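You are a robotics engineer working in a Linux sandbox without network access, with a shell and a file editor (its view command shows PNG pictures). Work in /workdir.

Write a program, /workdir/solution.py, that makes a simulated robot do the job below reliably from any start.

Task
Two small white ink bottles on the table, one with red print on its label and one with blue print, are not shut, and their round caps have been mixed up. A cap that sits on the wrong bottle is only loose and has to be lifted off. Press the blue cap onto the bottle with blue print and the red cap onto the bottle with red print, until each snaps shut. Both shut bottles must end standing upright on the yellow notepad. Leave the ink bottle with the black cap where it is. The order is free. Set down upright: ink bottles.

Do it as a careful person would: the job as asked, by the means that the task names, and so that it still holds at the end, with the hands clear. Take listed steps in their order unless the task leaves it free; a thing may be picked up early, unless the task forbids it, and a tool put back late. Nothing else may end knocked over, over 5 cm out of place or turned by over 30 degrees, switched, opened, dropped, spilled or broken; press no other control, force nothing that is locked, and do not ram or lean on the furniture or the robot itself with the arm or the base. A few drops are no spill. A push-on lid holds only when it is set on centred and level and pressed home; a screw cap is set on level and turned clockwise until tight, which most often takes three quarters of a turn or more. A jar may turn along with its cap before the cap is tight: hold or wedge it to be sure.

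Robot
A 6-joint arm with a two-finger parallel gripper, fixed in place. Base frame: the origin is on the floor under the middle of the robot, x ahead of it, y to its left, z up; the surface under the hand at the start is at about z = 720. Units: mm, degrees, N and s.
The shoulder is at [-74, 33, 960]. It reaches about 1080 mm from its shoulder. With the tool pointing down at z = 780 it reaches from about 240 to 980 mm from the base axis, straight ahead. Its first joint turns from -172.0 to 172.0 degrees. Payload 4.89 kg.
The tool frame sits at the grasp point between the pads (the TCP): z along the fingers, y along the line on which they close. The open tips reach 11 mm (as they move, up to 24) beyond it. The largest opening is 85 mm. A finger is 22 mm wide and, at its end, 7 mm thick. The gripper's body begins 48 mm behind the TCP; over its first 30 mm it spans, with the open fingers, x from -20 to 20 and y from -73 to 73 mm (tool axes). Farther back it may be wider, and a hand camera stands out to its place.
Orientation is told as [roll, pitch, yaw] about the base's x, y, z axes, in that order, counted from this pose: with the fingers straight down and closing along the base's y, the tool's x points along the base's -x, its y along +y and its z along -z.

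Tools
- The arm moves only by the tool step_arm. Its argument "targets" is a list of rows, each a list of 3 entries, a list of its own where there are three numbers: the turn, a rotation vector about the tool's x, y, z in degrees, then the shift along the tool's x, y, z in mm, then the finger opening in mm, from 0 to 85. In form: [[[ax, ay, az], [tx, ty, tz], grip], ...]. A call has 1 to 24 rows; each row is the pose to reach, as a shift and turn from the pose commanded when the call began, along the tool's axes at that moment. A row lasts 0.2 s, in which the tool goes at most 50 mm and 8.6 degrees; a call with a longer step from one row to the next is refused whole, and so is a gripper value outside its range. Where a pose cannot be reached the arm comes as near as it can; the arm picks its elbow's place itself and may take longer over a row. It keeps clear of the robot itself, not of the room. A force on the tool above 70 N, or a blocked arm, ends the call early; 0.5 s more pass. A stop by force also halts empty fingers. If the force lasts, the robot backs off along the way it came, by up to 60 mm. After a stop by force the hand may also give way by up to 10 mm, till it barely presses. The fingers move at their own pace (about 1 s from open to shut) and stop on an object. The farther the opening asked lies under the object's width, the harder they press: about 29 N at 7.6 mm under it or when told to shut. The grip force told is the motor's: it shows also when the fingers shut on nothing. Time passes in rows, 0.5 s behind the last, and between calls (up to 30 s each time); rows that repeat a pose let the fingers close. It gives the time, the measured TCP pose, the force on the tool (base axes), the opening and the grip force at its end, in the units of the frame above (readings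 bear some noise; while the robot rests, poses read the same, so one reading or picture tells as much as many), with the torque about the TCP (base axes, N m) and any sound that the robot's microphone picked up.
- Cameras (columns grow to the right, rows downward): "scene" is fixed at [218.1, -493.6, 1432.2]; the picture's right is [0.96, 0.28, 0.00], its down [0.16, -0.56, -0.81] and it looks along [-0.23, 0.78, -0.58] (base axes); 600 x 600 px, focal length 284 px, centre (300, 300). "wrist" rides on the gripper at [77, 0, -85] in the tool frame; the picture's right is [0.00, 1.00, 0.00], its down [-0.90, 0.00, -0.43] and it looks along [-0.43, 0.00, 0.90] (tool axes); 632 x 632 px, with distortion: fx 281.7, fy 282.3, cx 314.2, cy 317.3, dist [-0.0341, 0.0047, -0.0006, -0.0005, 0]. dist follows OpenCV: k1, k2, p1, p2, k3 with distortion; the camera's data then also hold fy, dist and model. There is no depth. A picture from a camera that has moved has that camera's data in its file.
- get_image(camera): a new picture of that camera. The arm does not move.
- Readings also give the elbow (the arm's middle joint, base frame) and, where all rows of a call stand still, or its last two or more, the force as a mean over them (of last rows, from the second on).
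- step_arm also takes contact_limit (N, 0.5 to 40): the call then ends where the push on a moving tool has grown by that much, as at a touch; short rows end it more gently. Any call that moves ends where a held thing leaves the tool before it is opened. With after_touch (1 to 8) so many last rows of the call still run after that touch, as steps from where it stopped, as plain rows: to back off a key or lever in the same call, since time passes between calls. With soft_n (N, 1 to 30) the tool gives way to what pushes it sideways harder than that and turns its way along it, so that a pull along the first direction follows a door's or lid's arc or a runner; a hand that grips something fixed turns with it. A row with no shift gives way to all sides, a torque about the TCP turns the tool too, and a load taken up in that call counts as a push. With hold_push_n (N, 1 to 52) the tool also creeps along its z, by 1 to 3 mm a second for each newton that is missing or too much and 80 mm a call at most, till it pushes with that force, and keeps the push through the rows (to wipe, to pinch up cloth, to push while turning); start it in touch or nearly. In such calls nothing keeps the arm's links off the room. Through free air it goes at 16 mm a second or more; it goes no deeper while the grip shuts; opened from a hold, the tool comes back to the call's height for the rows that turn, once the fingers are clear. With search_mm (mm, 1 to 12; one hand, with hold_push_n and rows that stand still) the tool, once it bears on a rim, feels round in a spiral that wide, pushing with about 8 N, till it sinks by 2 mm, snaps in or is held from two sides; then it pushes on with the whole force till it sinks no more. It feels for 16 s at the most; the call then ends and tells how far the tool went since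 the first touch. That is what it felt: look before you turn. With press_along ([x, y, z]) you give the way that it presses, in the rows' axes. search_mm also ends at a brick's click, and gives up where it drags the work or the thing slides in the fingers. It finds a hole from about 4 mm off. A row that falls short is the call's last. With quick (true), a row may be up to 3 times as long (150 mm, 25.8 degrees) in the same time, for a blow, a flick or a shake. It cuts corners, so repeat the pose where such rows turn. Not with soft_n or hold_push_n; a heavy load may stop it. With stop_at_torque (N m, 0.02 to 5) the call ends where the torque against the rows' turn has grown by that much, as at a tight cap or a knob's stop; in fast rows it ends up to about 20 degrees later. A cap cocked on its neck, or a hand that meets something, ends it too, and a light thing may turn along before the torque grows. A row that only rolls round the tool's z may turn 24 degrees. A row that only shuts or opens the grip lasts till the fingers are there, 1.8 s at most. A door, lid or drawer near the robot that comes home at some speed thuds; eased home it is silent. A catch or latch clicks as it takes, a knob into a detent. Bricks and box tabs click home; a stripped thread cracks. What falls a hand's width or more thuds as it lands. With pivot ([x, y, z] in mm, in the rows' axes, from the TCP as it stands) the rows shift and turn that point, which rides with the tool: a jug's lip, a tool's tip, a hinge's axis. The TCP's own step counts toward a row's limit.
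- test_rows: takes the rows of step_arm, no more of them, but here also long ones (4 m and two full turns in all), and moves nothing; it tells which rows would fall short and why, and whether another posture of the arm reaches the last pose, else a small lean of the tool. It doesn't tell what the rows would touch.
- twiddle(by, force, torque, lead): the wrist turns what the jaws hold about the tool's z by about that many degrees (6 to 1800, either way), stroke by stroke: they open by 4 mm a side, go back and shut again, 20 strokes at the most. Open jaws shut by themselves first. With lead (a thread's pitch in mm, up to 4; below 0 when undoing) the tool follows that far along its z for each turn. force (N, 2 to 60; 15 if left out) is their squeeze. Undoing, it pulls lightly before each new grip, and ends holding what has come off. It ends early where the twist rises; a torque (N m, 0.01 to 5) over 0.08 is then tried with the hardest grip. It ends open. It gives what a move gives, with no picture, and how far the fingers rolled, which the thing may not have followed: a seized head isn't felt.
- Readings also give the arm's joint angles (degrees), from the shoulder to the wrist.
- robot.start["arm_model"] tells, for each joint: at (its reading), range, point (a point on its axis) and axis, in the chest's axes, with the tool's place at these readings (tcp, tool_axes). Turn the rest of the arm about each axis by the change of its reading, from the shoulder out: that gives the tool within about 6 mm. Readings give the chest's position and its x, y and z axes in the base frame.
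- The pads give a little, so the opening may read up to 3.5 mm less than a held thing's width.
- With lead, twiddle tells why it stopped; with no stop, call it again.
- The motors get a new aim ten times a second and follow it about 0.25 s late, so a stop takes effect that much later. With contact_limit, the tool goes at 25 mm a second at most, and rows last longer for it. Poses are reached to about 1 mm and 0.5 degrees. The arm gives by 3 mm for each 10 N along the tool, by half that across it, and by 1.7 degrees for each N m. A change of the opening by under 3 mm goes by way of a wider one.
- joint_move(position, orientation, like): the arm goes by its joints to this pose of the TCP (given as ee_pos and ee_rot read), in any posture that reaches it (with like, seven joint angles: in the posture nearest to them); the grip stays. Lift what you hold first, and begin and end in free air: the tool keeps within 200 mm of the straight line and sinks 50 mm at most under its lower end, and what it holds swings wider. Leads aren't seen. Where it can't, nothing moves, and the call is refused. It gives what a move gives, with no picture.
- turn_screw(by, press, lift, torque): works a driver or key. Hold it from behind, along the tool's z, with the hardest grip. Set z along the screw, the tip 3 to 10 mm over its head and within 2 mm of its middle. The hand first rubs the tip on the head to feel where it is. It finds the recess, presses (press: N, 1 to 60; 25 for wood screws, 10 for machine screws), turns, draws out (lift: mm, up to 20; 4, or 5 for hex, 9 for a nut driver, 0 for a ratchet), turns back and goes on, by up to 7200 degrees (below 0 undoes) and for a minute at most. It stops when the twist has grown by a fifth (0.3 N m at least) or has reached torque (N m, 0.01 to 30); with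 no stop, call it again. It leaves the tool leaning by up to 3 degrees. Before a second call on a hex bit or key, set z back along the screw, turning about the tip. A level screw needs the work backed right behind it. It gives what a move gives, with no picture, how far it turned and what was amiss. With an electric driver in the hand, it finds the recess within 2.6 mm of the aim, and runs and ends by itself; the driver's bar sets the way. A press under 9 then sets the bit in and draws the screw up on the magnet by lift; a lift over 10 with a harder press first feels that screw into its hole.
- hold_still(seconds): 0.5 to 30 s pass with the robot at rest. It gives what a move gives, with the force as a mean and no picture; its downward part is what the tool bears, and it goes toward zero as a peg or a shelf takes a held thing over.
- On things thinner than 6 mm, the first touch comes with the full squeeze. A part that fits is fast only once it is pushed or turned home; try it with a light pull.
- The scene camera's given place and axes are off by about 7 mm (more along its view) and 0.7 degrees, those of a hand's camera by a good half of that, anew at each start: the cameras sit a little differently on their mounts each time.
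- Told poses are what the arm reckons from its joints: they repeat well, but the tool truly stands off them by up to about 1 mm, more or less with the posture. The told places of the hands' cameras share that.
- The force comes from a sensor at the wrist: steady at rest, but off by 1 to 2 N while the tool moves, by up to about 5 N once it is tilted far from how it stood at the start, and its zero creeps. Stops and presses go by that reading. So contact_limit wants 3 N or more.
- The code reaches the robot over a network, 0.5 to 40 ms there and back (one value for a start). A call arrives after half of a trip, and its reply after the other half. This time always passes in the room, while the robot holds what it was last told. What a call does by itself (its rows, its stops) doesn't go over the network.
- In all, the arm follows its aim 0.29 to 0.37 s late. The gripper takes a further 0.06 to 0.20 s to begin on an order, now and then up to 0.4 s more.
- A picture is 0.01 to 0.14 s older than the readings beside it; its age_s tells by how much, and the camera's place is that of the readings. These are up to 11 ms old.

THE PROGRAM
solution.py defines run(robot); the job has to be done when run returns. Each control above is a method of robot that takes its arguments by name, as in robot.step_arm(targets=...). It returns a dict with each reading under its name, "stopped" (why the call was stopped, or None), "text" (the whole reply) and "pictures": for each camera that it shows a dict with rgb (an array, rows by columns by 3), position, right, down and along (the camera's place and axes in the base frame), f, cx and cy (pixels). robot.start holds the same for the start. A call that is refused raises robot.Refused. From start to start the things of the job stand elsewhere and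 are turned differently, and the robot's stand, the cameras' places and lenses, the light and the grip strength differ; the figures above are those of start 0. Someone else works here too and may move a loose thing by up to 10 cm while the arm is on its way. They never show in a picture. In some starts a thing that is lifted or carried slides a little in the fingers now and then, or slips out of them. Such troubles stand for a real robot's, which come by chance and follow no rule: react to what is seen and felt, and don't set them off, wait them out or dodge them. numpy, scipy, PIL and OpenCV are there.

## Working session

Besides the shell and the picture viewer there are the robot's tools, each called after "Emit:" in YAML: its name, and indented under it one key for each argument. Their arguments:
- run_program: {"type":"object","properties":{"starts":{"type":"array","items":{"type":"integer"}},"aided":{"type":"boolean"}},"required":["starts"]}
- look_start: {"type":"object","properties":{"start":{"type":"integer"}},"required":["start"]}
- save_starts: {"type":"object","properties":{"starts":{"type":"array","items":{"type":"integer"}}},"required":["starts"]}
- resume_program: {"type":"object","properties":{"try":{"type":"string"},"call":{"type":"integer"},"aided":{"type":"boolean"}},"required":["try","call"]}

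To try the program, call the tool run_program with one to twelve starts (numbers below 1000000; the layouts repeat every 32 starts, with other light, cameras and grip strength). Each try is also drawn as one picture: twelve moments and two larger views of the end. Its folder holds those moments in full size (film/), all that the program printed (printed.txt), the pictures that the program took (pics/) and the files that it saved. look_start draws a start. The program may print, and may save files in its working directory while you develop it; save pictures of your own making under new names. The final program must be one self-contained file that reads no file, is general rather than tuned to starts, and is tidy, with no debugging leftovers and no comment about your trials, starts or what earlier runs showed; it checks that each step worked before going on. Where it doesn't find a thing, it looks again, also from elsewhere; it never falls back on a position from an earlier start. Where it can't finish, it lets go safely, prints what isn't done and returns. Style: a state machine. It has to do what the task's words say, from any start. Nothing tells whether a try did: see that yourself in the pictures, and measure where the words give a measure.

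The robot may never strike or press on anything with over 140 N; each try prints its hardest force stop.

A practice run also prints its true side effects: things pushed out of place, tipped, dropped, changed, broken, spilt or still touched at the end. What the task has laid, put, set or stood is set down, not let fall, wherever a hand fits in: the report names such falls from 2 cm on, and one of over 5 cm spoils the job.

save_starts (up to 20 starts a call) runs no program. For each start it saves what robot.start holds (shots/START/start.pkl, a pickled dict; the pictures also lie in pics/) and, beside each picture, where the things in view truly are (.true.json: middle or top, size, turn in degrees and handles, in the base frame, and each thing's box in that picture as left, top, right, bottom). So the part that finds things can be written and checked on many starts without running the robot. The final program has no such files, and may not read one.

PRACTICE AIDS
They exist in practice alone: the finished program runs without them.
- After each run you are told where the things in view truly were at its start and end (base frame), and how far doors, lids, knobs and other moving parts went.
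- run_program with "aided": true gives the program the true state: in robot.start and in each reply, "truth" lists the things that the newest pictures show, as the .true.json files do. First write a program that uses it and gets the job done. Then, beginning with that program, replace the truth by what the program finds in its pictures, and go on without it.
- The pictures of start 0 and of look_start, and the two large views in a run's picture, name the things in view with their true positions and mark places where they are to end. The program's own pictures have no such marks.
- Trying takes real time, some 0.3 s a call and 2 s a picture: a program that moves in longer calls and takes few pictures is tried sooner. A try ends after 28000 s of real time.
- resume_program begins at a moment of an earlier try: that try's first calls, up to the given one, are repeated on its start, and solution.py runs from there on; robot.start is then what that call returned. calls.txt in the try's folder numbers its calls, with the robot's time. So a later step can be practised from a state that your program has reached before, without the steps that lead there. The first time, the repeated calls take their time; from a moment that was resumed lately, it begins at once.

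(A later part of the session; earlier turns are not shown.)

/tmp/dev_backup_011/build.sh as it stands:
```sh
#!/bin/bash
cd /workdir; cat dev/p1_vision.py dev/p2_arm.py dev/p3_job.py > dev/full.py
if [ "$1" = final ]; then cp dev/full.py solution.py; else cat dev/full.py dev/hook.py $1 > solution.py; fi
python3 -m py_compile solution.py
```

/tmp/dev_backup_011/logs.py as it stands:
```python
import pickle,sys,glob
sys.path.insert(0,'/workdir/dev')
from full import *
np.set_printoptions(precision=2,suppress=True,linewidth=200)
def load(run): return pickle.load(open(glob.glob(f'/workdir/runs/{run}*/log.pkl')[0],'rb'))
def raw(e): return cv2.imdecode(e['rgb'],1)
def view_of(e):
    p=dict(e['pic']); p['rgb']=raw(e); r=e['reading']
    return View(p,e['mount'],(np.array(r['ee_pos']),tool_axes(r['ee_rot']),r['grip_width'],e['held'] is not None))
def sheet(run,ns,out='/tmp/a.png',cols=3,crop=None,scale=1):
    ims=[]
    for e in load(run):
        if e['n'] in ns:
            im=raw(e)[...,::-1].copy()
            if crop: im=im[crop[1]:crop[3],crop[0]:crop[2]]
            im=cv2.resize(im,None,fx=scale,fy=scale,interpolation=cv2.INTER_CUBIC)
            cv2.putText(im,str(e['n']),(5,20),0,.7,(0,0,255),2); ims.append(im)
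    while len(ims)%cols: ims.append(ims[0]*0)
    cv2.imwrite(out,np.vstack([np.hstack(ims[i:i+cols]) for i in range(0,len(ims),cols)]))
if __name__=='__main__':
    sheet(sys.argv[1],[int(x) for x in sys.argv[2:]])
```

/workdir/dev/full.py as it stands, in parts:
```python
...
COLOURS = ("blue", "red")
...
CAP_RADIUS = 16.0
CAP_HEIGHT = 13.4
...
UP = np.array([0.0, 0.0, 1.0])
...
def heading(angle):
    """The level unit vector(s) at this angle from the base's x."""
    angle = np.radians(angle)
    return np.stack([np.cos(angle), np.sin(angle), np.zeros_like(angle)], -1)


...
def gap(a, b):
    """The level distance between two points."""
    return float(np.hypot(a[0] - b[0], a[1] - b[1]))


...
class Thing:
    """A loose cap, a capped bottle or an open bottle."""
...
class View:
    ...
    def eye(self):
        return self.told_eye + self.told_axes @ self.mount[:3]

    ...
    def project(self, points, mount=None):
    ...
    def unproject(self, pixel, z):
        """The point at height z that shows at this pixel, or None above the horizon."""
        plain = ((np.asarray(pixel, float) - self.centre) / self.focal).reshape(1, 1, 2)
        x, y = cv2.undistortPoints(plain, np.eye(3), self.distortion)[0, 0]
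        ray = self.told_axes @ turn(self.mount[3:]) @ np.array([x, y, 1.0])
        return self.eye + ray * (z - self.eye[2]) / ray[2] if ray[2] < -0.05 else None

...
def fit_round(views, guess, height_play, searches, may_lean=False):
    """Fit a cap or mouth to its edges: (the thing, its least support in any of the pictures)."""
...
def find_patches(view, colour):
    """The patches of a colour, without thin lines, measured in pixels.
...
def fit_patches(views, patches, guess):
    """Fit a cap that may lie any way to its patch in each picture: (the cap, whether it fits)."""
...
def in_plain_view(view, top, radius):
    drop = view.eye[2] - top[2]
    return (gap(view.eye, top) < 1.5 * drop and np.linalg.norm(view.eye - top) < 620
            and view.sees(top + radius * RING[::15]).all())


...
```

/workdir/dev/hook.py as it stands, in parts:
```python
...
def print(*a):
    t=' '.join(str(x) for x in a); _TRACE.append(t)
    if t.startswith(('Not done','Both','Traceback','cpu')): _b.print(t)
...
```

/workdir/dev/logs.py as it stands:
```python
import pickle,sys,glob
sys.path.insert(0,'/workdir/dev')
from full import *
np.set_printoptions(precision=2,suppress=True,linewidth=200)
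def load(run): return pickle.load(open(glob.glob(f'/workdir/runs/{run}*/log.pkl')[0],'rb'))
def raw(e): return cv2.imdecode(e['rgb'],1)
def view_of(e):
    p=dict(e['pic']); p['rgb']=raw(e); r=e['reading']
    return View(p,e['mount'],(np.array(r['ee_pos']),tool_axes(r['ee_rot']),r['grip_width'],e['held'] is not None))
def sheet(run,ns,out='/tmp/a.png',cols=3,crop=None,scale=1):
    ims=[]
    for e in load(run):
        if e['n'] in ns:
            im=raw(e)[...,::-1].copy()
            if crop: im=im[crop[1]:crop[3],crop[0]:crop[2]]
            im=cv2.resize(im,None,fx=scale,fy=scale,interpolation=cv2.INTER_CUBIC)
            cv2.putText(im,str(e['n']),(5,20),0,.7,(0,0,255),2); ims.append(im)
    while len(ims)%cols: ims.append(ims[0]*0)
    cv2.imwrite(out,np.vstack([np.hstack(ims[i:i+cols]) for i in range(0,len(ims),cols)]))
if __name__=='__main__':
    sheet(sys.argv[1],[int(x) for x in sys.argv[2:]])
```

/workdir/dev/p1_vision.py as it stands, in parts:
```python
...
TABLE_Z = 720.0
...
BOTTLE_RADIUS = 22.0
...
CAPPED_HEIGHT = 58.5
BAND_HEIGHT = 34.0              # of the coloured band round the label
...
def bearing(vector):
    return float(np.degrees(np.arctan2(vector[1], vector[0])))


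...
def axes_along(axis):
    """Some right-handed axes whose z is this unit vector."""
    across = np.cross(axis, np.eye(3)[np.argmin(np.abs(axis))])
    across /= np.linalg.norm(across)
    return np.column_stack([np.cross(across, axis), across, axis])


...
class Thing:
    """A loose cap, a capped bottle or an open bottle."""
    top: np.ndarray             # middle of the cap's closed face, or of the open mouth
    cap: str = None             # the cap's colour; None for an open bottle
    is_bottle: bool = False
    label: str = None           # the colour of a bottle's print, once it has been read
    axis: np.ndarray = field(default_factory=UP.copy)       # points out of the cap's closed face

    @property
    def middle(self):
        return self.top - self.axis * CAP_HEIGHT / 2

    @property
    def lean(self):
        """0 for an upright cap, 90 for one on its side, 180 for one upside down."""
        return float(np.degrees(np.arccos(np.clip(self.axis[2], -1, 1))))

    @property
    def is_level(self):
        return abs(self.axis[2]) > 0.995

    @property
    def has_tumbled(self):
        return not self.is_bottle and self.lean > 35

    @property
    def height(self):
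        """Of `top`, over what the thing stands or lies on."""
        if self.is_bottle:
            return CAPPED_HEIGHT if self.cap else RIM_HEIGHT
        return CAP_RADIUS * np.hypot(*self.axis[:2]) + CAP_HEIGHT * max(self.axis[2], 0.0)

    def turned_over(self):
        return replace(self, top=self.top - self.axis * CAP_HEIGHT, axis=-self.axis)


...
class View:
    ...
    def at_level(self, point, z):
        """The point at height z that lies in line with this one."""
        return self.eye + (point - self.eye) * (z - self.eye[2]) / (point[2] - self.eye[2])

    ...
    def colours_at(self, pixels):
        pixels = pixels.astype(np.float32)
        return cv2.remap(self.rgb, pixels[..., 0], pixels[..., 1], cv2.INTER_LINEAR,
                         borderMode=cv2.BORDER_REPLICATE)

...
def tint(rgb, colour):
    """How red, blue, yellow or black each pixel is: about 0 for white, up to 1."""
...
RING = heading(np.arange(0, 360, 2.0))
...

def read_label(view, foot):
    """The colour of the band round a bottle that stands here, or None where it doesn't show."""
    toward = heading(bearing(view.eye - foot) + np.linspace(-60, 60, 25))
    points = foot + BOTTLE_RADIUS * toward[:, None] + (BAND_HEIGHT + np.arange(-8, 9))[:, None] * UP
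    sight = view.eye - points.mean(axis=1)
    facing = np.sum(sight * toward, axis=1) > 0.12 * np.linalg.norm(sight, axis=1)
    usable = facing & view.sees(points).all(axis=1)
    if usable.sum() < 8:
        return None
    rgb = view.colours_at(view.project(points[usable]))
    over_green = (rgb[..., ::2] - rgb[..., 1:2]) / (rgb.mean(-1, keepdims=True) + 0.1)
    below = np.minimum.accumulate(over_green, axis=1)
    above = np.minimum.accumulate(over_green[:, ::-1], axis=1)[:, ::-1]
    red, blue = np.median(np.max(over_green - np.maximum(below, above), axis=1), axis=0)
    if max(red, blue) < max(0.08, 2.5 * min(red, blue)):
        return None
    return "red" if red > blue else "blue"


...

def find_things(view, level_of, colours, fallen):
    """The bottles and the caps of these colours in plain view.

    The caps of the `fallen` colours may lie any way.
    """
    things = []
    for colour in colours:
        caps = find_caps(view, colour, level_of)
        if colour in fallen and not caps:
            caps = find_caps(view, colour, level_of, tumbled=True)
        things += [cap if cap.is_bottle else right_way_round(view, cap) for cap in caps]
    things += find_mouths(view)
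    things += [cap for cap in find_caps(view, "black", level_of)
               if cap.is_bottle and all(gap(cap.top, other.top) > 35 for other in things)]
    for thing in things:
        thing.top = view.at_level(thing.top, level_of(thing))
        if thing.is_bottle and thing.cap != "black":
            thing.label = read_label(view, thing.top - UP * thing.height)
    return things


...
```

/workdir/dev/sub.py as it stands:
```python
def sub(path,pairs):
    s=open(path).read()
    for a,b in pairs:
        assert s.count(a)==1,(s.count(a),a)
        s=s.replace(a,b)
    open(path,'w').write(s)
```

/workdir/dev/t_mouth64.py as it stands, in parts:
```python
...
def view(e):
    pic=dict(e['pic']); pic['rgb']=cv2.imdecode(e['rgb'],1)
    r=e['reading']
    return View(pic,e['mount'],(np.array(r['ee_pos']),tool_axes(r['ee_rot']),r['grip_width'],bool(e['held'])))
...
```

```bash
cd /workdir/dev && cat > /tmp/t22.py <<'E'
import sys; sys.path.insert(0,'/workdir/dev')
from logs import *
mid=np.array([75,768,750.]); ax=heading(124.); top=mid+30.5*ax
ims=[]
for e in load('025_start22'):
    if e['n']>245:
        v=view_of(e); c=top-6.7*ax
        if not in_plain_view(v,c,16): continue
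        d=(v.eye-c); sl=np.degrees(np.arcsin(d@ax/np.linalg.norm(d)))
        out=[]
        for p in find_patches(v,'blue'):
            if gap(p.middle,v.project(c))>25: continue
            m=v.unproject(p.middle,750); r=CAP_RADIUS*v.focal[0]/np.linalg.norm(m-v.eye)
            c2,f=fit_patches([v],[p],Thing(m+6.7*UP,'blue'))
            out.append(('%.2f'%(p.thickness/r),(m-c).round(),(c2.middle-c).round(),'%.0f'%np.degrees(np.arccos(abs(c2.axis@ax))),f))
        print(e['n'],'dist %.0f slant %.0f'%(np.linalg.norm(d),sl),out)
        x,y=v.project(mid).astype(int); im=cv2.copyMakeBorder(raw(e),60,60,60,60,0)[y:y+120,x:x+120,::-1]
        im=cv2.resize(im,(240,240),interpolation=cv2.INTER_CUBIC); cv2.putText(im,'%d %.0f'%(e['n'],sl),(3,15),0,.5,(0,0,255),1); ims.append(im)
while len(ims)%7: ims.append(ims[0]*0)
cv2.imwrite('/tmp/a.png',np.vstack([np.hstack(ims[i:i+7]) for i in range(0,len(ims),7)]))
E
python3 /tmp/t22.py
```

```text
251 dist 397 slant -30 [('0.38', array([-7.,  6.,  0.]), array([-19.,  22., -34.]), '31', np.False_)]
260 dist 236 slant -6 [('0.19', array([ 10., -14.,   0.]), array([ -2.,  -5., -61.]), '68', np.False_), ('0.19', array([ 12., -13.,   0.]), array([  1.,  -2., -61.]), '68', np.False_), ('0.19', array([ 13., -12.,   0.]), array([  3.,  -2., -61.]), '63', np.False_), ('0.19', array([ 14., -11.,   0.]), array([  4.,  -1., -61.]), '64', np.False_), ('0.19', array([ 15., -10.,   0.]), array([  5.,  -0., -61.]), '63', np.False_), ('0.52', array([-1.,  1.,  0.]), array([ -2.,   2., -20.]), '2', np.True_)]
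269 dist 231 slant -39 [('0.31', array([-10.,  11.,   0.]), array([-36.,  32., -38.]), '39', np.False_)]
278 dist 209 slant -8 [('0.47', array([-0.,  3.,  0.]), array([  6.,   9., -13.]), '5', np.True_), ('0.15', array([ 10., -13.,   0.]), array([ 54.,  27., -66.]), '8', np.False_), ('0.17', array([15., -9.,  0.]), array([ 63.,  27., -65.]), '29', np.False_)]
293 dist 398 slant -7 [('0.56', array([1., 2., 0.]), array([ 11.,  14., -28.]), '6', np.False_)]
308 dist 497 slant -37 []
311 dist 392 slant -27 [('0.37', array([-5.,  6.,  0.]), array([ -8.,  24., -30.]), '29', np.False_)]
320 dist 235 slant -5 [('0.19', array([ 10., -14.,   0.]), array([ -2.,  -6., -61.]), '65', np.False_), ('0.19', array([ 12., -13.,   0.]), array([  1.,  -4., -61.]), '62', np.False_), ('0.19', array([ 13., -12.,   0.]), array([  4.,  -2., -61.]), '63', np.False_), ('0.19', array([ 15., -11.,   0.]), array([  6.,  -2., -61.]), '63', np.False_), ('0.51', array([-0.,  1.,  0.]), array([ -2.,   2., -19.]), '8', np.True_)]
329 dist 231 slant -39 [('0.16', array([  1., -18.,   0.]), array([-54.,  22., -63.]), '87', np.False_), ('0.32', array([-10.,  11.,   0.]), array([-34.,  32., -37.]), '41', np.False_)]
338 dist 209 slant -9 [('0.47', array([-0.,  3.,  0.]), array([  6.,   9., -14.]), '5', np.True_), ('0.17', array([ 13., -10.,   0.]), array([ 56.,  30., -66.]), '30', np.False_)]
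353 dist 456 slant -9 [('0.59', array([0., 2., 0.]), array([ 17.,  20., -27.]), '8', np.True_)]
362 dist 589 slant -47 []
365 dist 589 slant -46 []
368 dist 531 slant -35 []
371 dist 418 slant -25 [('0.40', array([-2.,  6.,  0.]), array([  0.,  26., -28.]), '26', np.False_)]
377 dist 235 slant -5 [('0.19', array([ 10., -14.,   0.]), array([ -3.,  -5., -61.]), '68', np.False_), ('0.19', array([ 11., -13.,   0.]), array([  1.,  -3., -61.]), '68', np.False_), ('0.19', array([ 13., -12.,   0.]), array([  3.,  -0., -61.]), '69', np.False_), ('0.19', array([ 14., -11.,   0.]), array([  4.,  -1., -61.]), '63', np.False_), ('0.19', array([ 15., -10.,   0.]), array([  5.,   0., -61.]), '64', np.False_), ('0.51', array([-1.,  1.,  0.]), array([ -2.,   2., -17.]), '1', np.True_)]
386 dist 232 slant -39 [('0.16', array([  2., -20.,   0.]), array([-54.,  12., -63.]), '49', np.False_), ('0.17', array([ 4., 14.,  0.]), array([-46.,  62., -60.]), '79', np.False_), ('0.32', array([-10.,  10.,   0.]), array([-45.,  39., -48.]), '42', np.False_)]
395 dist 208 slant -9 [('0.47', array([-0.,  3.,  0.]), array([  6.,   8., -13.]), '4', np.True_), ('0.17', array([ 13., -10.,   0.]), array([ 56.,  29., -66.]), '8', np.False_)]
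404 dist 474 slant -44 [('0.34', array([-15.,   7.,   0.]), array([-30.,  45., -29.]), '63', np.False_), ('0.39', array([-14.,  10.,   0.]), array([-29.,  50., -30.]), '66', np.False_), ('0.39', array([-13.,  12.,   0.]), array([-26.,  51., -30.]), '61', np.False_), ('0.34', array([-9., 14.,  0.]), array([-23.,  51., -30.]), '59', np.False_)]
410 dist 523 slant -12 [('0.63', array([0., 3., 0.]), array([ 20.,  26., -27.]), '10', np.True_)]
419 dist 600 slant -49 []
422 dist 600 slant -49 []
425 dist 600 slant -49 []
428 dist 465 slant -24 [('0.43', array([-3.,  5.,  0.]), array([  6.,  31., -29.]), '25', np.False_)]
434 dist 235 slant -5 [('0.19', array([ 11., -14.,   0.]), array([ -1.,  -6., -61.]), '68', np.False_), ('0.19', array([ 12., -13.,   0.]), array([  2.,  -3., -61.]), '63', np.False_), ('0.19', array([ 13., -12.,   0.]), array([  3.,  -2., -61.]), '63', np.False_), ('0.19', array([ 15., -11.,   0.]), array([  5.,  -0., -61.]), '69', np.False_), ('0.52', array([-1.,  1.,  0.]), array([ -2.,   2., -21.]), '2', np.True_)]
443 dist 231 slant -39 [('0.16', array([  2., -20.,   0.]), array([-51.,  18., -62.]), '74', np.False_), ('0.31', array([-10.,  11.,   0.]), array([-35.,  32., -38.]), '39', np.False_)]
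452 dist 210 slant -9 [('0.47', array([-0.,  3.,  0.]), array([  6.,   9., -14.]), '3', np.True_), ('0.19', array([ 13., -11.,   0.]), array([ 58.,  25., -66.]), '24', np.False_)]
461 dist 465 slant -41 []
470 dist 575 slant -33 []
476 dist 602 slant -50 []
479 dist 602 slant -50 []
```

View /tmp/a.png

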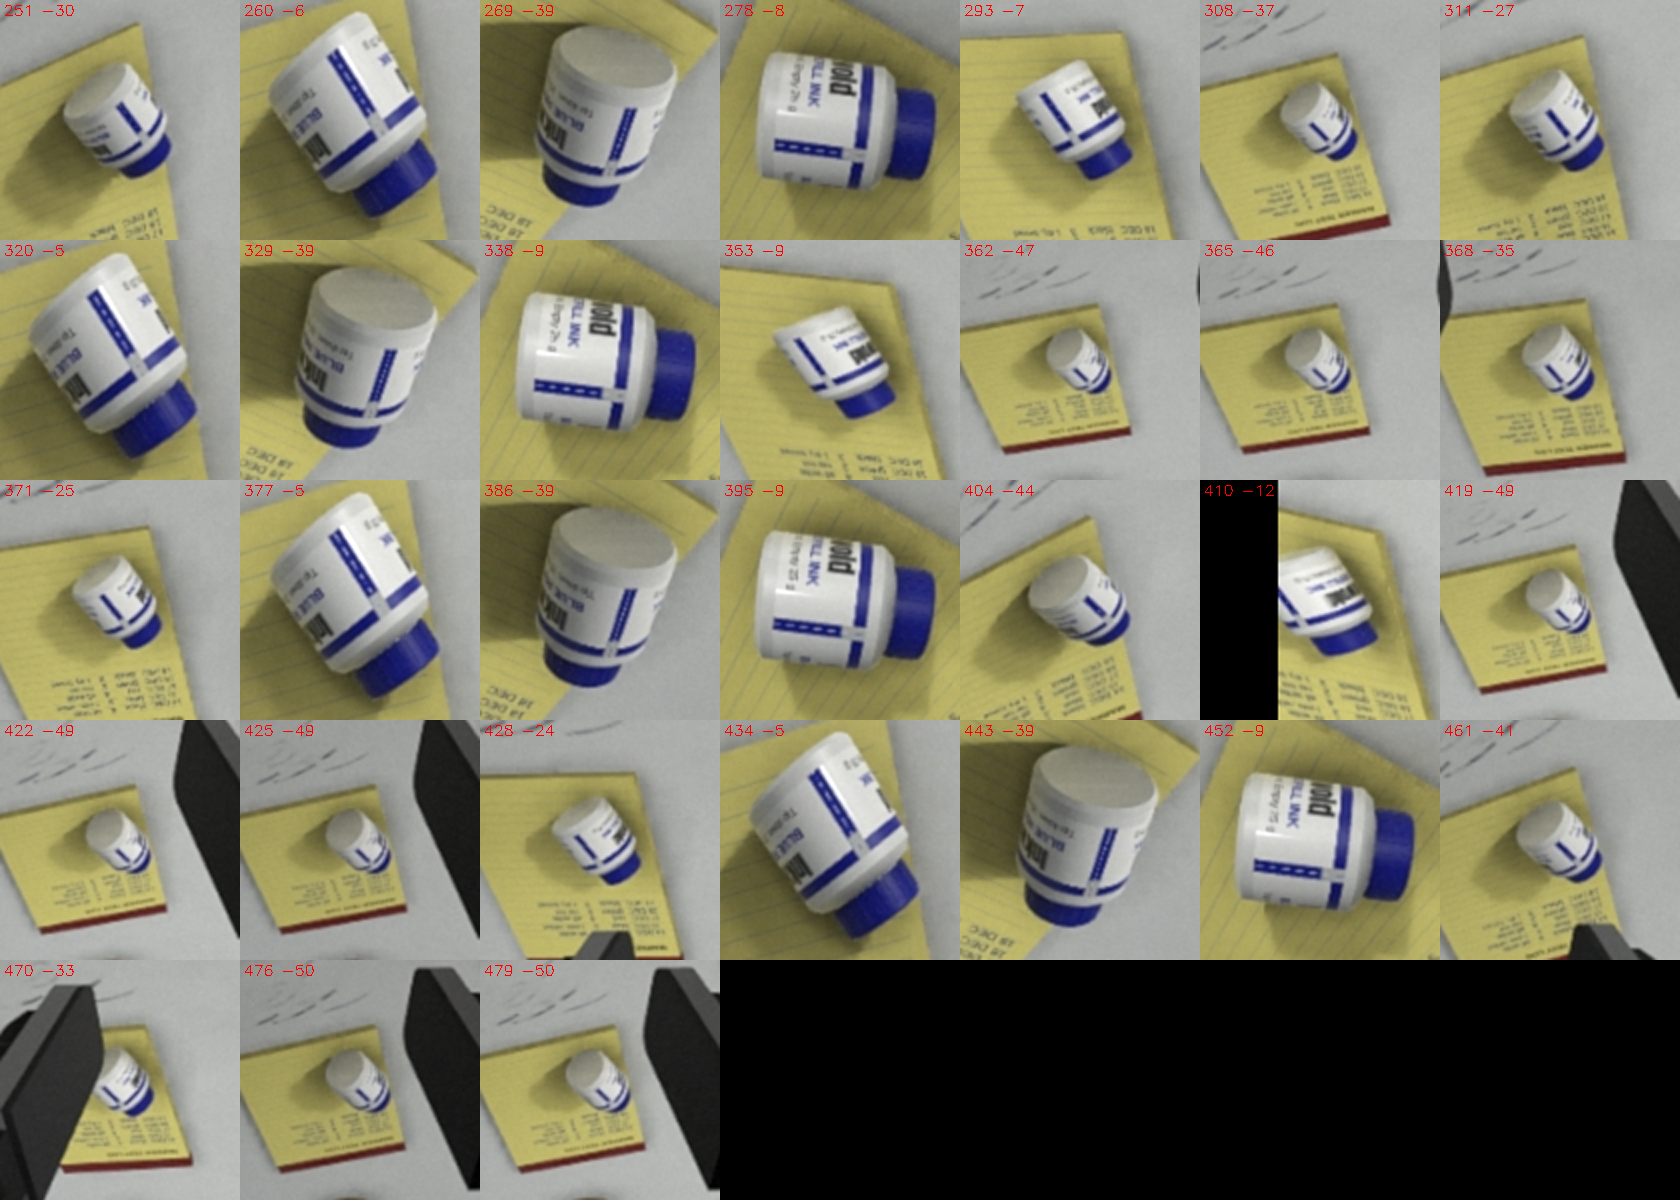

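```bash
cd /workdir/dev && mkdir -p keep && cp p1_vision.py p2_arm.py p3_job.py keep/ && cat > /tmp/e1.py <<'E'
import sys; sys.path.insert(0,'/workdir/dev')
from sub import sub
sub('/workdir/dev/p1_vision.py',[
('''    @property
    def has_tumbled(self):
        return not self.is_bottle and self.lean > 35

    @property
    def height(self):
        """Of `top`, over what the thing stands or lies on."""
        if self.is_bottle:
''','''    @property
    def has_tumbled(self):
        return not self.is_bottle and self.lean > 35

    @property
    def has_toppled(self):
        return self.is_bottle and self.lean > 80

    @property
    def grip(self):
        """Where the fingers take it: by the cap, or by the body if it is a toppled bottle."""
        return self.top - self.axis * CAPPED_HEIGHT / 2 if self.has_toppled else self.middle

    @property
    def opening(self):
        """How wide the fingers are as they come down round it."""
        return 85.0 if self.has_toppled else 52.0

    @property
    def height(self):
        """Of `top`, over what the thing stands or lies on."""
        if self.has_toppled:
            return BOTTLE_RADIUS
        if self.is_bottle:
'''),
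('''def read_label(view, foot):
''','''def facing_points(view, foot, axis, radius, angles, heights):
    """Points round a bottle's axis, at angles from the way to the eye and heights over its foot."""
    axes = axes_along(axis)
    toward = heading(bearing((view.eye - foot) @ axes) + angles) @ axes.T
    return foot + radius * toward[:, None] + np.outer(heights, axis)


def read_label(view, foot):
'''),
('''def find_things(view, level_of, colours, fallen):
''','''def match_toppled(view, colour, tops, axis):
    """How well a bottle lying along this axis matches the picture, for each place of its top."""
    def share(radius, angles, heights):
        points = facing_points(view, tops[0] - axis * CAPPED_HEIGHT, axis, radius, angles, heights)
        points = tops[:, None] + (points - tops[0]).reshape(-1, 3)
        return np.clip(tint(view.colours_at(view.project(points)), colour) / 0.4, 0, 1).mean(axis=1)

    front, sides = np.linspace(-55, 55, 11), np.array([-90.0, 90.0])
    cap, band = share(CAP_RADIUS, front, (50, 53, 57)), share(BOTTLE_RADIUS, front, [BAND_HEIGHT])
    shoulder, beside = share(BOTTLE_RADIUS, front, [39]), share(CAP_RADIUS + 3, sides, (52, 56))
    return cap * band * (1 - shoulder) * (1 - beside)


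def find_toppled(view, colour):
    """A shut bottle on its side, by its cap, its white shoulder and its band: one, or none."""
    matches = []
    for patch in find_patches(view, colour):
        middle = view.unproject(patch.middle, TABLE_Z + BOTTLE_RADIUS)
        if (middle is None or not in_plain_view(view, middle, CAP_RADIUS)
                or patch.thickness * np.linalg.norm(middle - view.eye) < 4 * view.focal[0]):
            continue
        for axis in RING[::2]:
            tops = middle + np.array([along * axis + aside * np.cross(UP, axis)
                                      for along in range(-8, 22) for aside in range(-6, 7, 2)])
            match = match_toppled(view, colour, tops, axis)
            matches.append((match.max(), Thing(tops[match.argmax()], colour, True, colour, axis)))
    match, bottle = max(matches, key=lambda pair: pair[0], default=(0.0, None))
    return match, bottle


def find_things(view, level_of, colours, fallen):
'''),
])
E
python3 /tmp/e1.py && ./build.sh && cat > /tmp/t22.py <<'E'
import sys,time; sys.path.insert(0,'/workdir/dev')
from logs import *
mid=np.array([75,768,750.]); ax=heading(124.); top=mid+30.5*ax
for e in load('025_start22'):
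    if 190<e['n']<345:
        v=view_of(e); c=top-6.7*ax
        d=(v.eye-c); sl=np.degrees(np.arcsin(d@ax/np.linalg.norm(d)))
        t=time.time(); m,b=find_toppled(v,'blue')
        print(e['n'],'dist %.0f slant %.0f'%(np.linalg.norm(d),sl),'%.2f'%m,b and ((v.at_level(b.top,750)-top).round(),round(bearing(b.axis))),'%.1fs'%(time.time()-t))
E
python3 /tmp/t22.py
```

```text
191 dist 348 slant -44 0.17 (array([ -39., -264.,    0.]), 148) 0.6s
194 dist 423 slant -46 0.20 (array([ -35., -281.,    0.]), 104) 0.5s
197 dist 327 slant -48 0.17 (array([ -36., -264.,    0.]), 148) 0.5s
200 dist 344 slant -34 0.17 (array([ -34., -264.,    0.]), 52) 0.5s
204 dist 345 slant -48 0.18 (array([ -31., -278.,    0.]), 64) 0.5s
210 dist 255 slant -49 0.00 None 0.0s
213 dist 240 slant -34 0.00 None 0.0s
216 dist 297 slant -42 0.00 None 0.0s
224 dist 317 slant -11 0.16 (array([  31., -165.,    0.]), -104) 0.5s
227 dist 349 slant -44 0.18 (array([  32., -146.,    0.]), 80) 0.5s
230 dist 255 slant -49 0.13 (array([  37., -167.,    0.]), -68) 0.5s
233 dist 241 slant -34 0.13 (array([  22., -158.,    0.]), -172) 0.5s
237 dist 257 slant -50 0.14 (array([  33., -147.,    0.]), 84) 0.6s
241 dist 267 slant -48 0.00 None 0.0s
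248 dist 479 slant -40 0.00 None 0.0s
251 dist 397 slant -30 0.66 (array([-0.,  0.,  0.]), 124) 0.6s
254 dist 390 slant -59 0.00 None 0.0s
257 dist 344 slant -47 0.00 None 0.0s
260 dist 236 slant -6 0.91 (array([ 0., -0.,  0.]), 124) 0.6s
263 dist 495 slant -47 0.00 None 0.0s
266 dist 419 slant -65 0.00 None 0.0s
269 dist 231 slant -39 0.73 (array([-1., -1.,  0.]), 128) 0.5s
272 dist 556 slant -61 0.00 None 0.0s
275 dist 318 slant -48 0.00 None 0.0s
278 dist 209 slant -8 0.92 (array([3., 1., 0.]), 124) 0.6s
281 dist 391 slant -52 0.00 None 0.0s
284 dist 600 slant -53 0.00 None 0.0s
287 dist 575 slant -48 0.00 None 0.0s
290 dist 478 slant -23 0.00 None 0.0s
293 dist 398 slant -7 0.91 (array([2., 1., 0.]), 124) 0.5s
296 dist 776 slant -62 0.00 None 0.0s
299 dist 804 slant -60 0.00 None 0.0s
302 dist 597 slant -15 0.17 (array([-517., -175.,    0.]), 156) 0.5s
305 dist 574 slant -0 0.17 (array([-526., -170.,    0.]), 156) 0.5s
308 dist 497 slant -37 0.00 None 0.0s
311 dist 392 slant -27 0.67 (array([1., 1., 0.]), 124) 0.5s
314 dist 390 slant -59 0.00 None 0.0s
317 dist 345 slant -47 0.00 None 0.0s
320 dist 235 slant -5 0.91 (array([ 1., -0.,  0.]), 124) 0.6s
323 dist 493 slant -47 0.00 None 0.0s
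326 dist 419 slant -65 0.00 None 0.0s
329 dist 231 slant -39 0.70 (array([-1., -1.,  0.]), 128) 0.5s
332 dist 555 slant -61 0.00 None 0.0s
335 dist 319 slant -48 0.00 None 0.0s
338 dist 209 slant -9 0.92 (array([3., 1., 0.]), 124) 0.6s
341 dist 389 slant -52 0.00 None 0.0s
344 dist 571 slant -51 0.00 None 0.0s
```

```bash
cd /workdir/dev && cat > t_topple.py <<'E'
import sys,time,glob,os; sys.path.insert(0,'/workdir/dev')
from logs import *
from multiprocessing import Pool
def one(run):
    out=[]
    for e in load(run)[::2]:
        if e['held'] or not e['mount'].any(): continue
        v=view_of(e)
        if v.eye[2]<880: continue
        for c in COLOURS:
            m,b=find_toppled(v,c); out.append((round(float(m),2),run,e['n'],c,b and b.top.round().tolist()))
    return out
if __name__=='__main__':
    runs=[os.path.basename(p) for q in sys.argv[1:] for p in sorted(glob.glob('/workdir/runs/%s'%q))]
    R=sum(Pool(2).map(one,runs,1),[]); print(len(R))
    for r in sorted(R,key=lambda r:-r[0])[:25]: print(r)
E
time python3 t_topple.py '022*' 025_start8 025_start40 025_start12 025_start29 025_start5192
```

```text
554
(0.61, '022_start73', 218, 'red', [382.0, 894.0, 742.0])
(0.29, '022_start50', 158, 'red', [24.0, 906.0, 742.0])
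(0.26, '025_start12', 300, 'blue', [867.0, 714.0, 742.0])
(0.25, '022_start50', 128, 'blue', [162.0, 1223.0, 742.0])
(0.25, '022_start56', 129, 'blue', [938.0, 813.0, 742.0])
(0.25, '022_start66', 140, 'blue', [879.0, 830.0, 742.0])
(0.25, '025_start8', 126, 'blue', [241.0, 736.0, 742.0])
(0.24, '022_start23', 139, 'blue', [140.0, 1242.0, 742.0])
(0.24, '022_start73', 108, 'blue', [120.0, 1225.0, 742.0])
(0.24, '022_start73', 166, 'blue', [122.0, 1230.0, 742.0])
(0.24, '022_start73', 224, 'blue', [123.0, 1232.0, 742.0])
(0.24, '025_start8', 168, 'blue', [182.0, 1239.0, 742.0])
(0.24, '025_start8', 307, 'blue', [183.0, 1239.0, 742.0])
(0.24, '025_start5192', 188, 'red', [405.0, 676.0, 742.0])
(0.24, '025_start5192', 354, 'blue', [186.0, 1246.0, 742.0])
(0.23, '022_start21', 143, 'blue', [131.0, 1177.0, 742.0])
(0.23, '022_start50', 33, 'red', [333.0, 763.0, 742.0])
(0.23, '022_start50', 128, 'red', [160.0, 1274.0, 742.0])
(0.23, '022_start55', 33, 'red', [335.0, 752.0, 742.0])
(0.23, '022_start55', 127, 'blue', [143.0, 1241.0, 742.0])
(0.23, '022_start73', 137, 'blue', [122.0, 1232.0, 742.0])
(0.23, '025_start8', 73, 'blue', [232.0, 723.0, 742.0])
(0.23, '025_start8', 79, 'blue', [242.0, 730.0, 742.0])
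(0.23, '025_start8', 114, 'blue', [236.0, 722.0, 742.0])
(0.23, '025_start8', 120, 'blue', [244.0, 727.0, 742.0])
real	2m30.587s
user	4m33.927s
sys	0m1.490s
```

```bash
cd /workdir/dev && cat > /tmp/t17.py <<'E'
import sys,time; sys.path.insert(0,'/workdir/dev')
from logs import *
ims=[]
for e in load('025_start17'):
    if e['n'] in (117,171,174,177,180,183):
        v=view_of(e); c=np.array([196,850,730.])
        print([(t['centre'],t['tilt']) for t in e['truth'] if t['name']=='refill pot cap'])
        x,y=v.project(c).astype(int)
        rgb=cv2.GaussianBlur(v.rgb,(0,0),1.0)[y-45:y+45,x-45:x+45]
        t=tint(rgb,'red'); t2=(rgb[...,0]-rgb[...,2])
        row=[np.clip(rgb[...,::-1]*200,0,255).astype(np.uint8)]+[cv2.applyColorMap(np.clip(a*255,0,255).astype(np.uint8),cv2.COLORMAP_TURBO) for a in (t,t2)]
        ims.append(cv2.resize(np.vstack(row),None,fx=3,fy=3,interpolation=cv2.INTER_NEAREST))
        print(rgb[45,45],t[45,45])
cv2.imwrite('/tmp/a.png',np.hstack(ims))
E
python3 /tmp/t17.py
```

```text
[([460.0, 751.0, 772.0], 0), ([194.0, 848.0, 731.0], 16), ([194.0, 531.0, 727.0], 180)]
[0.59 0.13 0.11] 0.6816159
[([194.0, 848.0, 731.0], 16), ([460.0, 751.0, 772.0], 0), ([194.0, 531.0, 727.0], 180)]
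[0.65 0.17 0.13] 0.66081005
[([194.0, 848.0, 731.0], 16), ([460.0, 751.0, 772.0], 0), ([194.0, 531.0, 727.0], 180)]
[0.62 0.14 0.12] 0.6840403
[([194.0, 848.0, 731.0], 16), ([460.0, 751.0, 772.0], 0), ([194.0, 531.0, 727.0], 180)]
[0.63 0.15 0.11] 0.67770064
[([194.0, 848.0, 731.0], 16), ([460.0, 751.0, 772.0], 0), ([194.0, 531.0, 727.0], 180)]
[0.62 0.14 0.1 ] 0.6880263
[([194.0, 848.0, 731.0], 16), ([460.0, 751.0, 772.0], 0), ([194.0, 531.0, 727.0], 180)]
[0.61 0.13 0.1 ] 0.68910915
```

View /tmp/a.png

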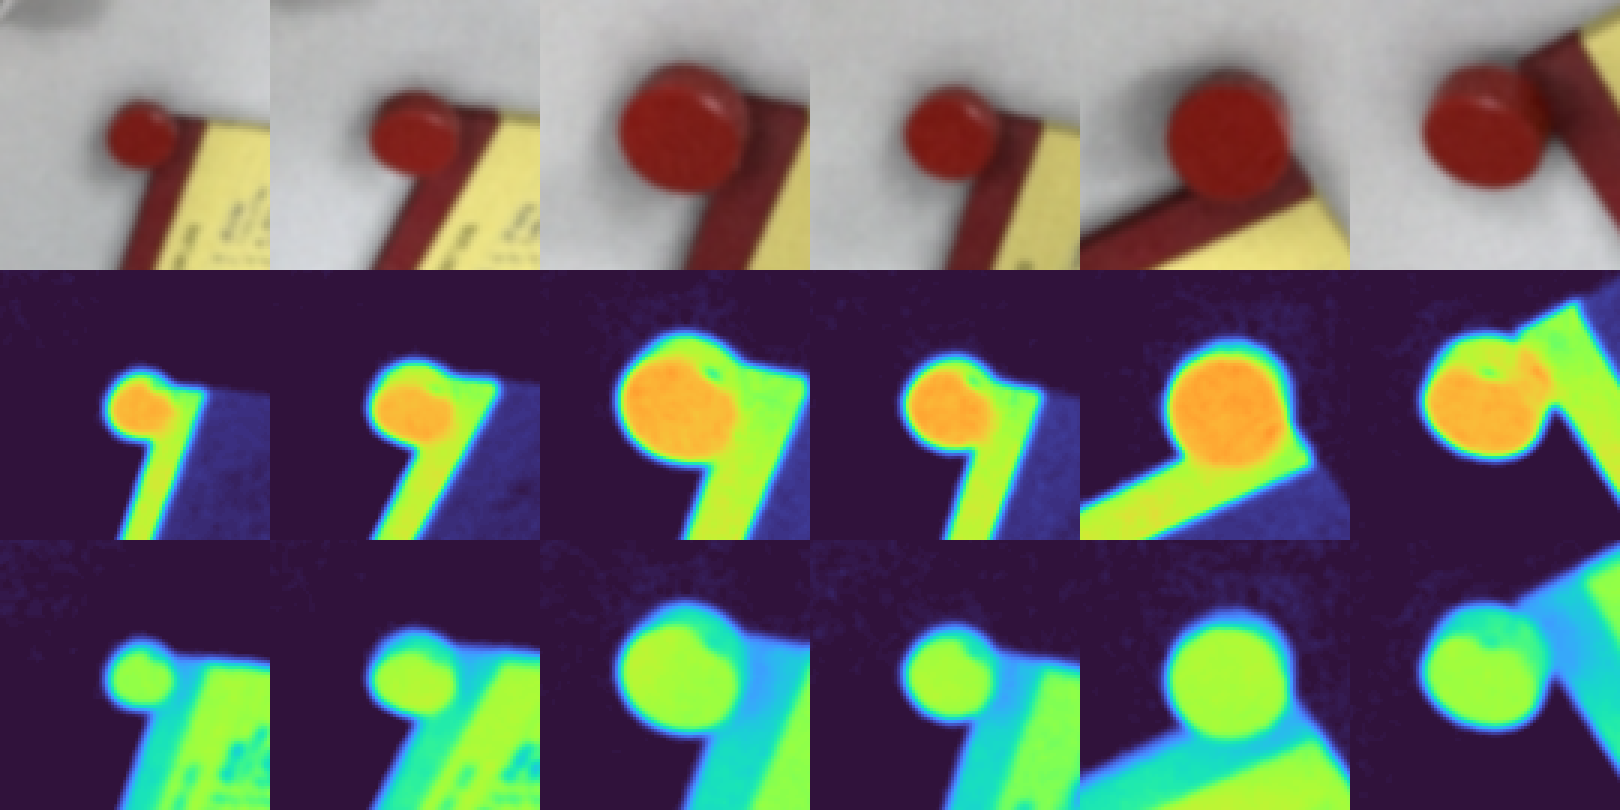

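```bash
cd /workdir/dev && cat > /tmp/t17.py <<'E'
import sys,time; sys.path.insert(0,'/workdir/dev')
from logs import *
c=np.array([194,848,731.])
for e in load('025_start17'):
    if 110<e['n']<260:
        v=view_of(e)
        if not in_plain_view(v,c,16): continue
        for p in find_patches(v,'red'):
            m=v.unproject(p.middle,TABLE_Z+6.7)
            if m is None or gap(m,c)>40: continue
            r=CAP_RADIUS*v.focal[0]/np.linalg.norm(m-v.eye)
            g=Thing(m+UP*CAP_HEIGHT/2,'red'); s=max(3,.25*r)
            a,sa=fit_round([v],g,30.,(s,2,1.5)); b,sb=fit_round([v],g,10.,(s,s/2,2,1.5),True)
            print(e['n'],'d%.0f'%np.linalg.norm(c-v.eye),'%.2f'%(p.thickness/r),(m-c).round(),'level %.2f'%sa,(a.middle-c).round(),'lean %.2f'%sb,(b.middle-c).round(),round(b.lean))
e=[e for e in load('022_start73') if e['n']==218][0]; v=view_of(e); m,b=find_toppled(v,'red'); x,y=v.project(b.top).astype(int)
im=raw(e)[...,::-1].copy(); cv2.arrowedLine(im,tuple(v.project(b.top-58*b.axis).astype(int).tolist()),(int(x),int(y)),(0,255,0),1)
cv2.imwrite('/tmp/a.png',cv2.resize(im[y-70:y+70,x-70:x+70],None,fx=4,fy=4))
E
python3 /tmp/t17.py
```

```text
114 d529 1.13 [-5.  9. -4.] level 0.67 [-0. -1.  1.] lean 0.67 [ 0.  3. -3.] 14
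117 d422 1.15 [-5.  7. -4.] level 0.73 [-0.  1. -2.] lean 0.70 [ 0.  1. -2.] 18
123 d352 1.15 [-6.  9. -4.] level 0.67 [-0. -0. -0.] lean 0.63 [ 0.  0. -1.] 16
126 d276 1.11 [-5.  6. -4.] level 0.63 [-0.  0. -0.] lean 0.72 [-0.  1. -2.] 18
129 d359 1.09 [-5.  7. -4.] level 0.70 [-0. -0. -0.] lean 0.70 [-0.  1. -2.] 17
138 d307 1.07 [-5.  7. -4.] level 0.42 [ 4. -9. 11.] lean 0.70 [  5. -10.   9.] 35
141 d392 1.11 [-4. 10. -4.] level 0.32 [  7. -25.  24.] lean 0.63 [-1.  2. -2.] 15
150 d261 1.09 [-6.  7. -4.] level 0.47 [-6. -8.  9.] lean 0.55 [-3. -3.  3.] 4
153 d353 1.11 [-6.  8. -4.] level 0.58 [ -5. -10.   9.] lean 0.60 [-4. -5.  5.] 3
168 d470 1.23 [ 2.  2. -4.] level 0.80 [  7.   7. -12.] lean 0.77 [ 3.  2. -5.] 17
171 d327 1.09 [-5.  8. -4.] level 0.67 [-0.  1. -1.] lean 0.65 [-0.  0. -1.] 16
174 d221 1.10 [-5.  6. -4.] level 0.67 [-0.  0. -0.] lean 0.72 [ 0.  1. -2.] 15
177 d300 1.08 [-4.  6. -4.] level 0.75 [-0.  1. -1.] lean 0.77 [ 0.  1. -2.] 17
180 d223 1.08 [-5.  5. -4.] level 0.58 [ 0. -0. -0.] lean 0.67 [-0.  0. -1.] 15
183 d222 1.03 [-2.  2. -4.] level 0.75 [ 2.  2. -6.] lean 0.78 [ 1.  0. -2.] 15
186 d221 1.28 [-3.  2. -4.] level 0.67 [ 1. -0. -1.] lean 0.77 [ 1.  0. -0.] 7
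189 d526 1.09 [-5.  9. -4.] level 0.68 [-0. -1. -0.] lean 0.68 [ 0.  3. -4.] 13
192 d418 1.07 [-5.  7. -4.] level 0.75 [-0.  1. -1.] lean 0.72 [ 0.  2. -3.] 16
198 d351 1.15 [-5.  9. -4.] level 0.65 [-0.  2. -3.] lean 0.63 [ 0.  0. -1.] 15
201 d275 1.09 [-5.  6. -4.] level 0.65 [-1.  0. -0.] lean 0.72 [-0.  1. -2.] 17
207 d359 1.09 [-5.  7. -4.] level 0.72 [-1.  1. -1.] lean 0.70 [-0.  1. -2.] 19
213 d307 1.09 [-4.  7. -4.] level 0.42 [ 4. -9. 11.] lean 0.70 [  5. -10.   9.] 36
219 d393 1.12 [-4.  9. -4.] level 0.35 [  8. -27.  24.] lean 0.63 [-1.  2. -3.] 17
225 d261 1.11 [-6.  8. -4.] level 0.50 [-4. -6.  6.] lean 0.57 [-5. -6.  6.] 2
231 d354 1.12 [-6.  8. -4.] level 0.57 [ -6. -10.  10.] lean 0.63 [-4. -6.  5.] 2
243 d486 1.27 [ 2.  2. -4.] level 0.77 [  8.   7. -13.] lean 0.73 [ 3.  3. -5.] 13
246 d325 1.08 [-5.  8. -4.] level 0.65 [-0.  1. -1.] lean 0.63 [ 0.  1. -2.] 17
249 d221 1.10 [-5.  6. -4.] level 0.68 [-1. -0. -0.] lean 0.72 [-0.  0. -1.] 16
252 d301 1.08 [-5.  5. -4.] level 0.75 [-0.  0. -1.] lean 0.77 [ 0.  1. -3.] 15
255 d222 1.08 [-5.  5. -4.] level 0.57 [-0.  0. -1.] lean 0.68 [ 0. -1.  0.] 19
258 d221 1.04 [-2.  2. -4.] level 0.72 [ 2.  2. -5.] lean 0.78 [ 1.  0. -1.] 15
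```

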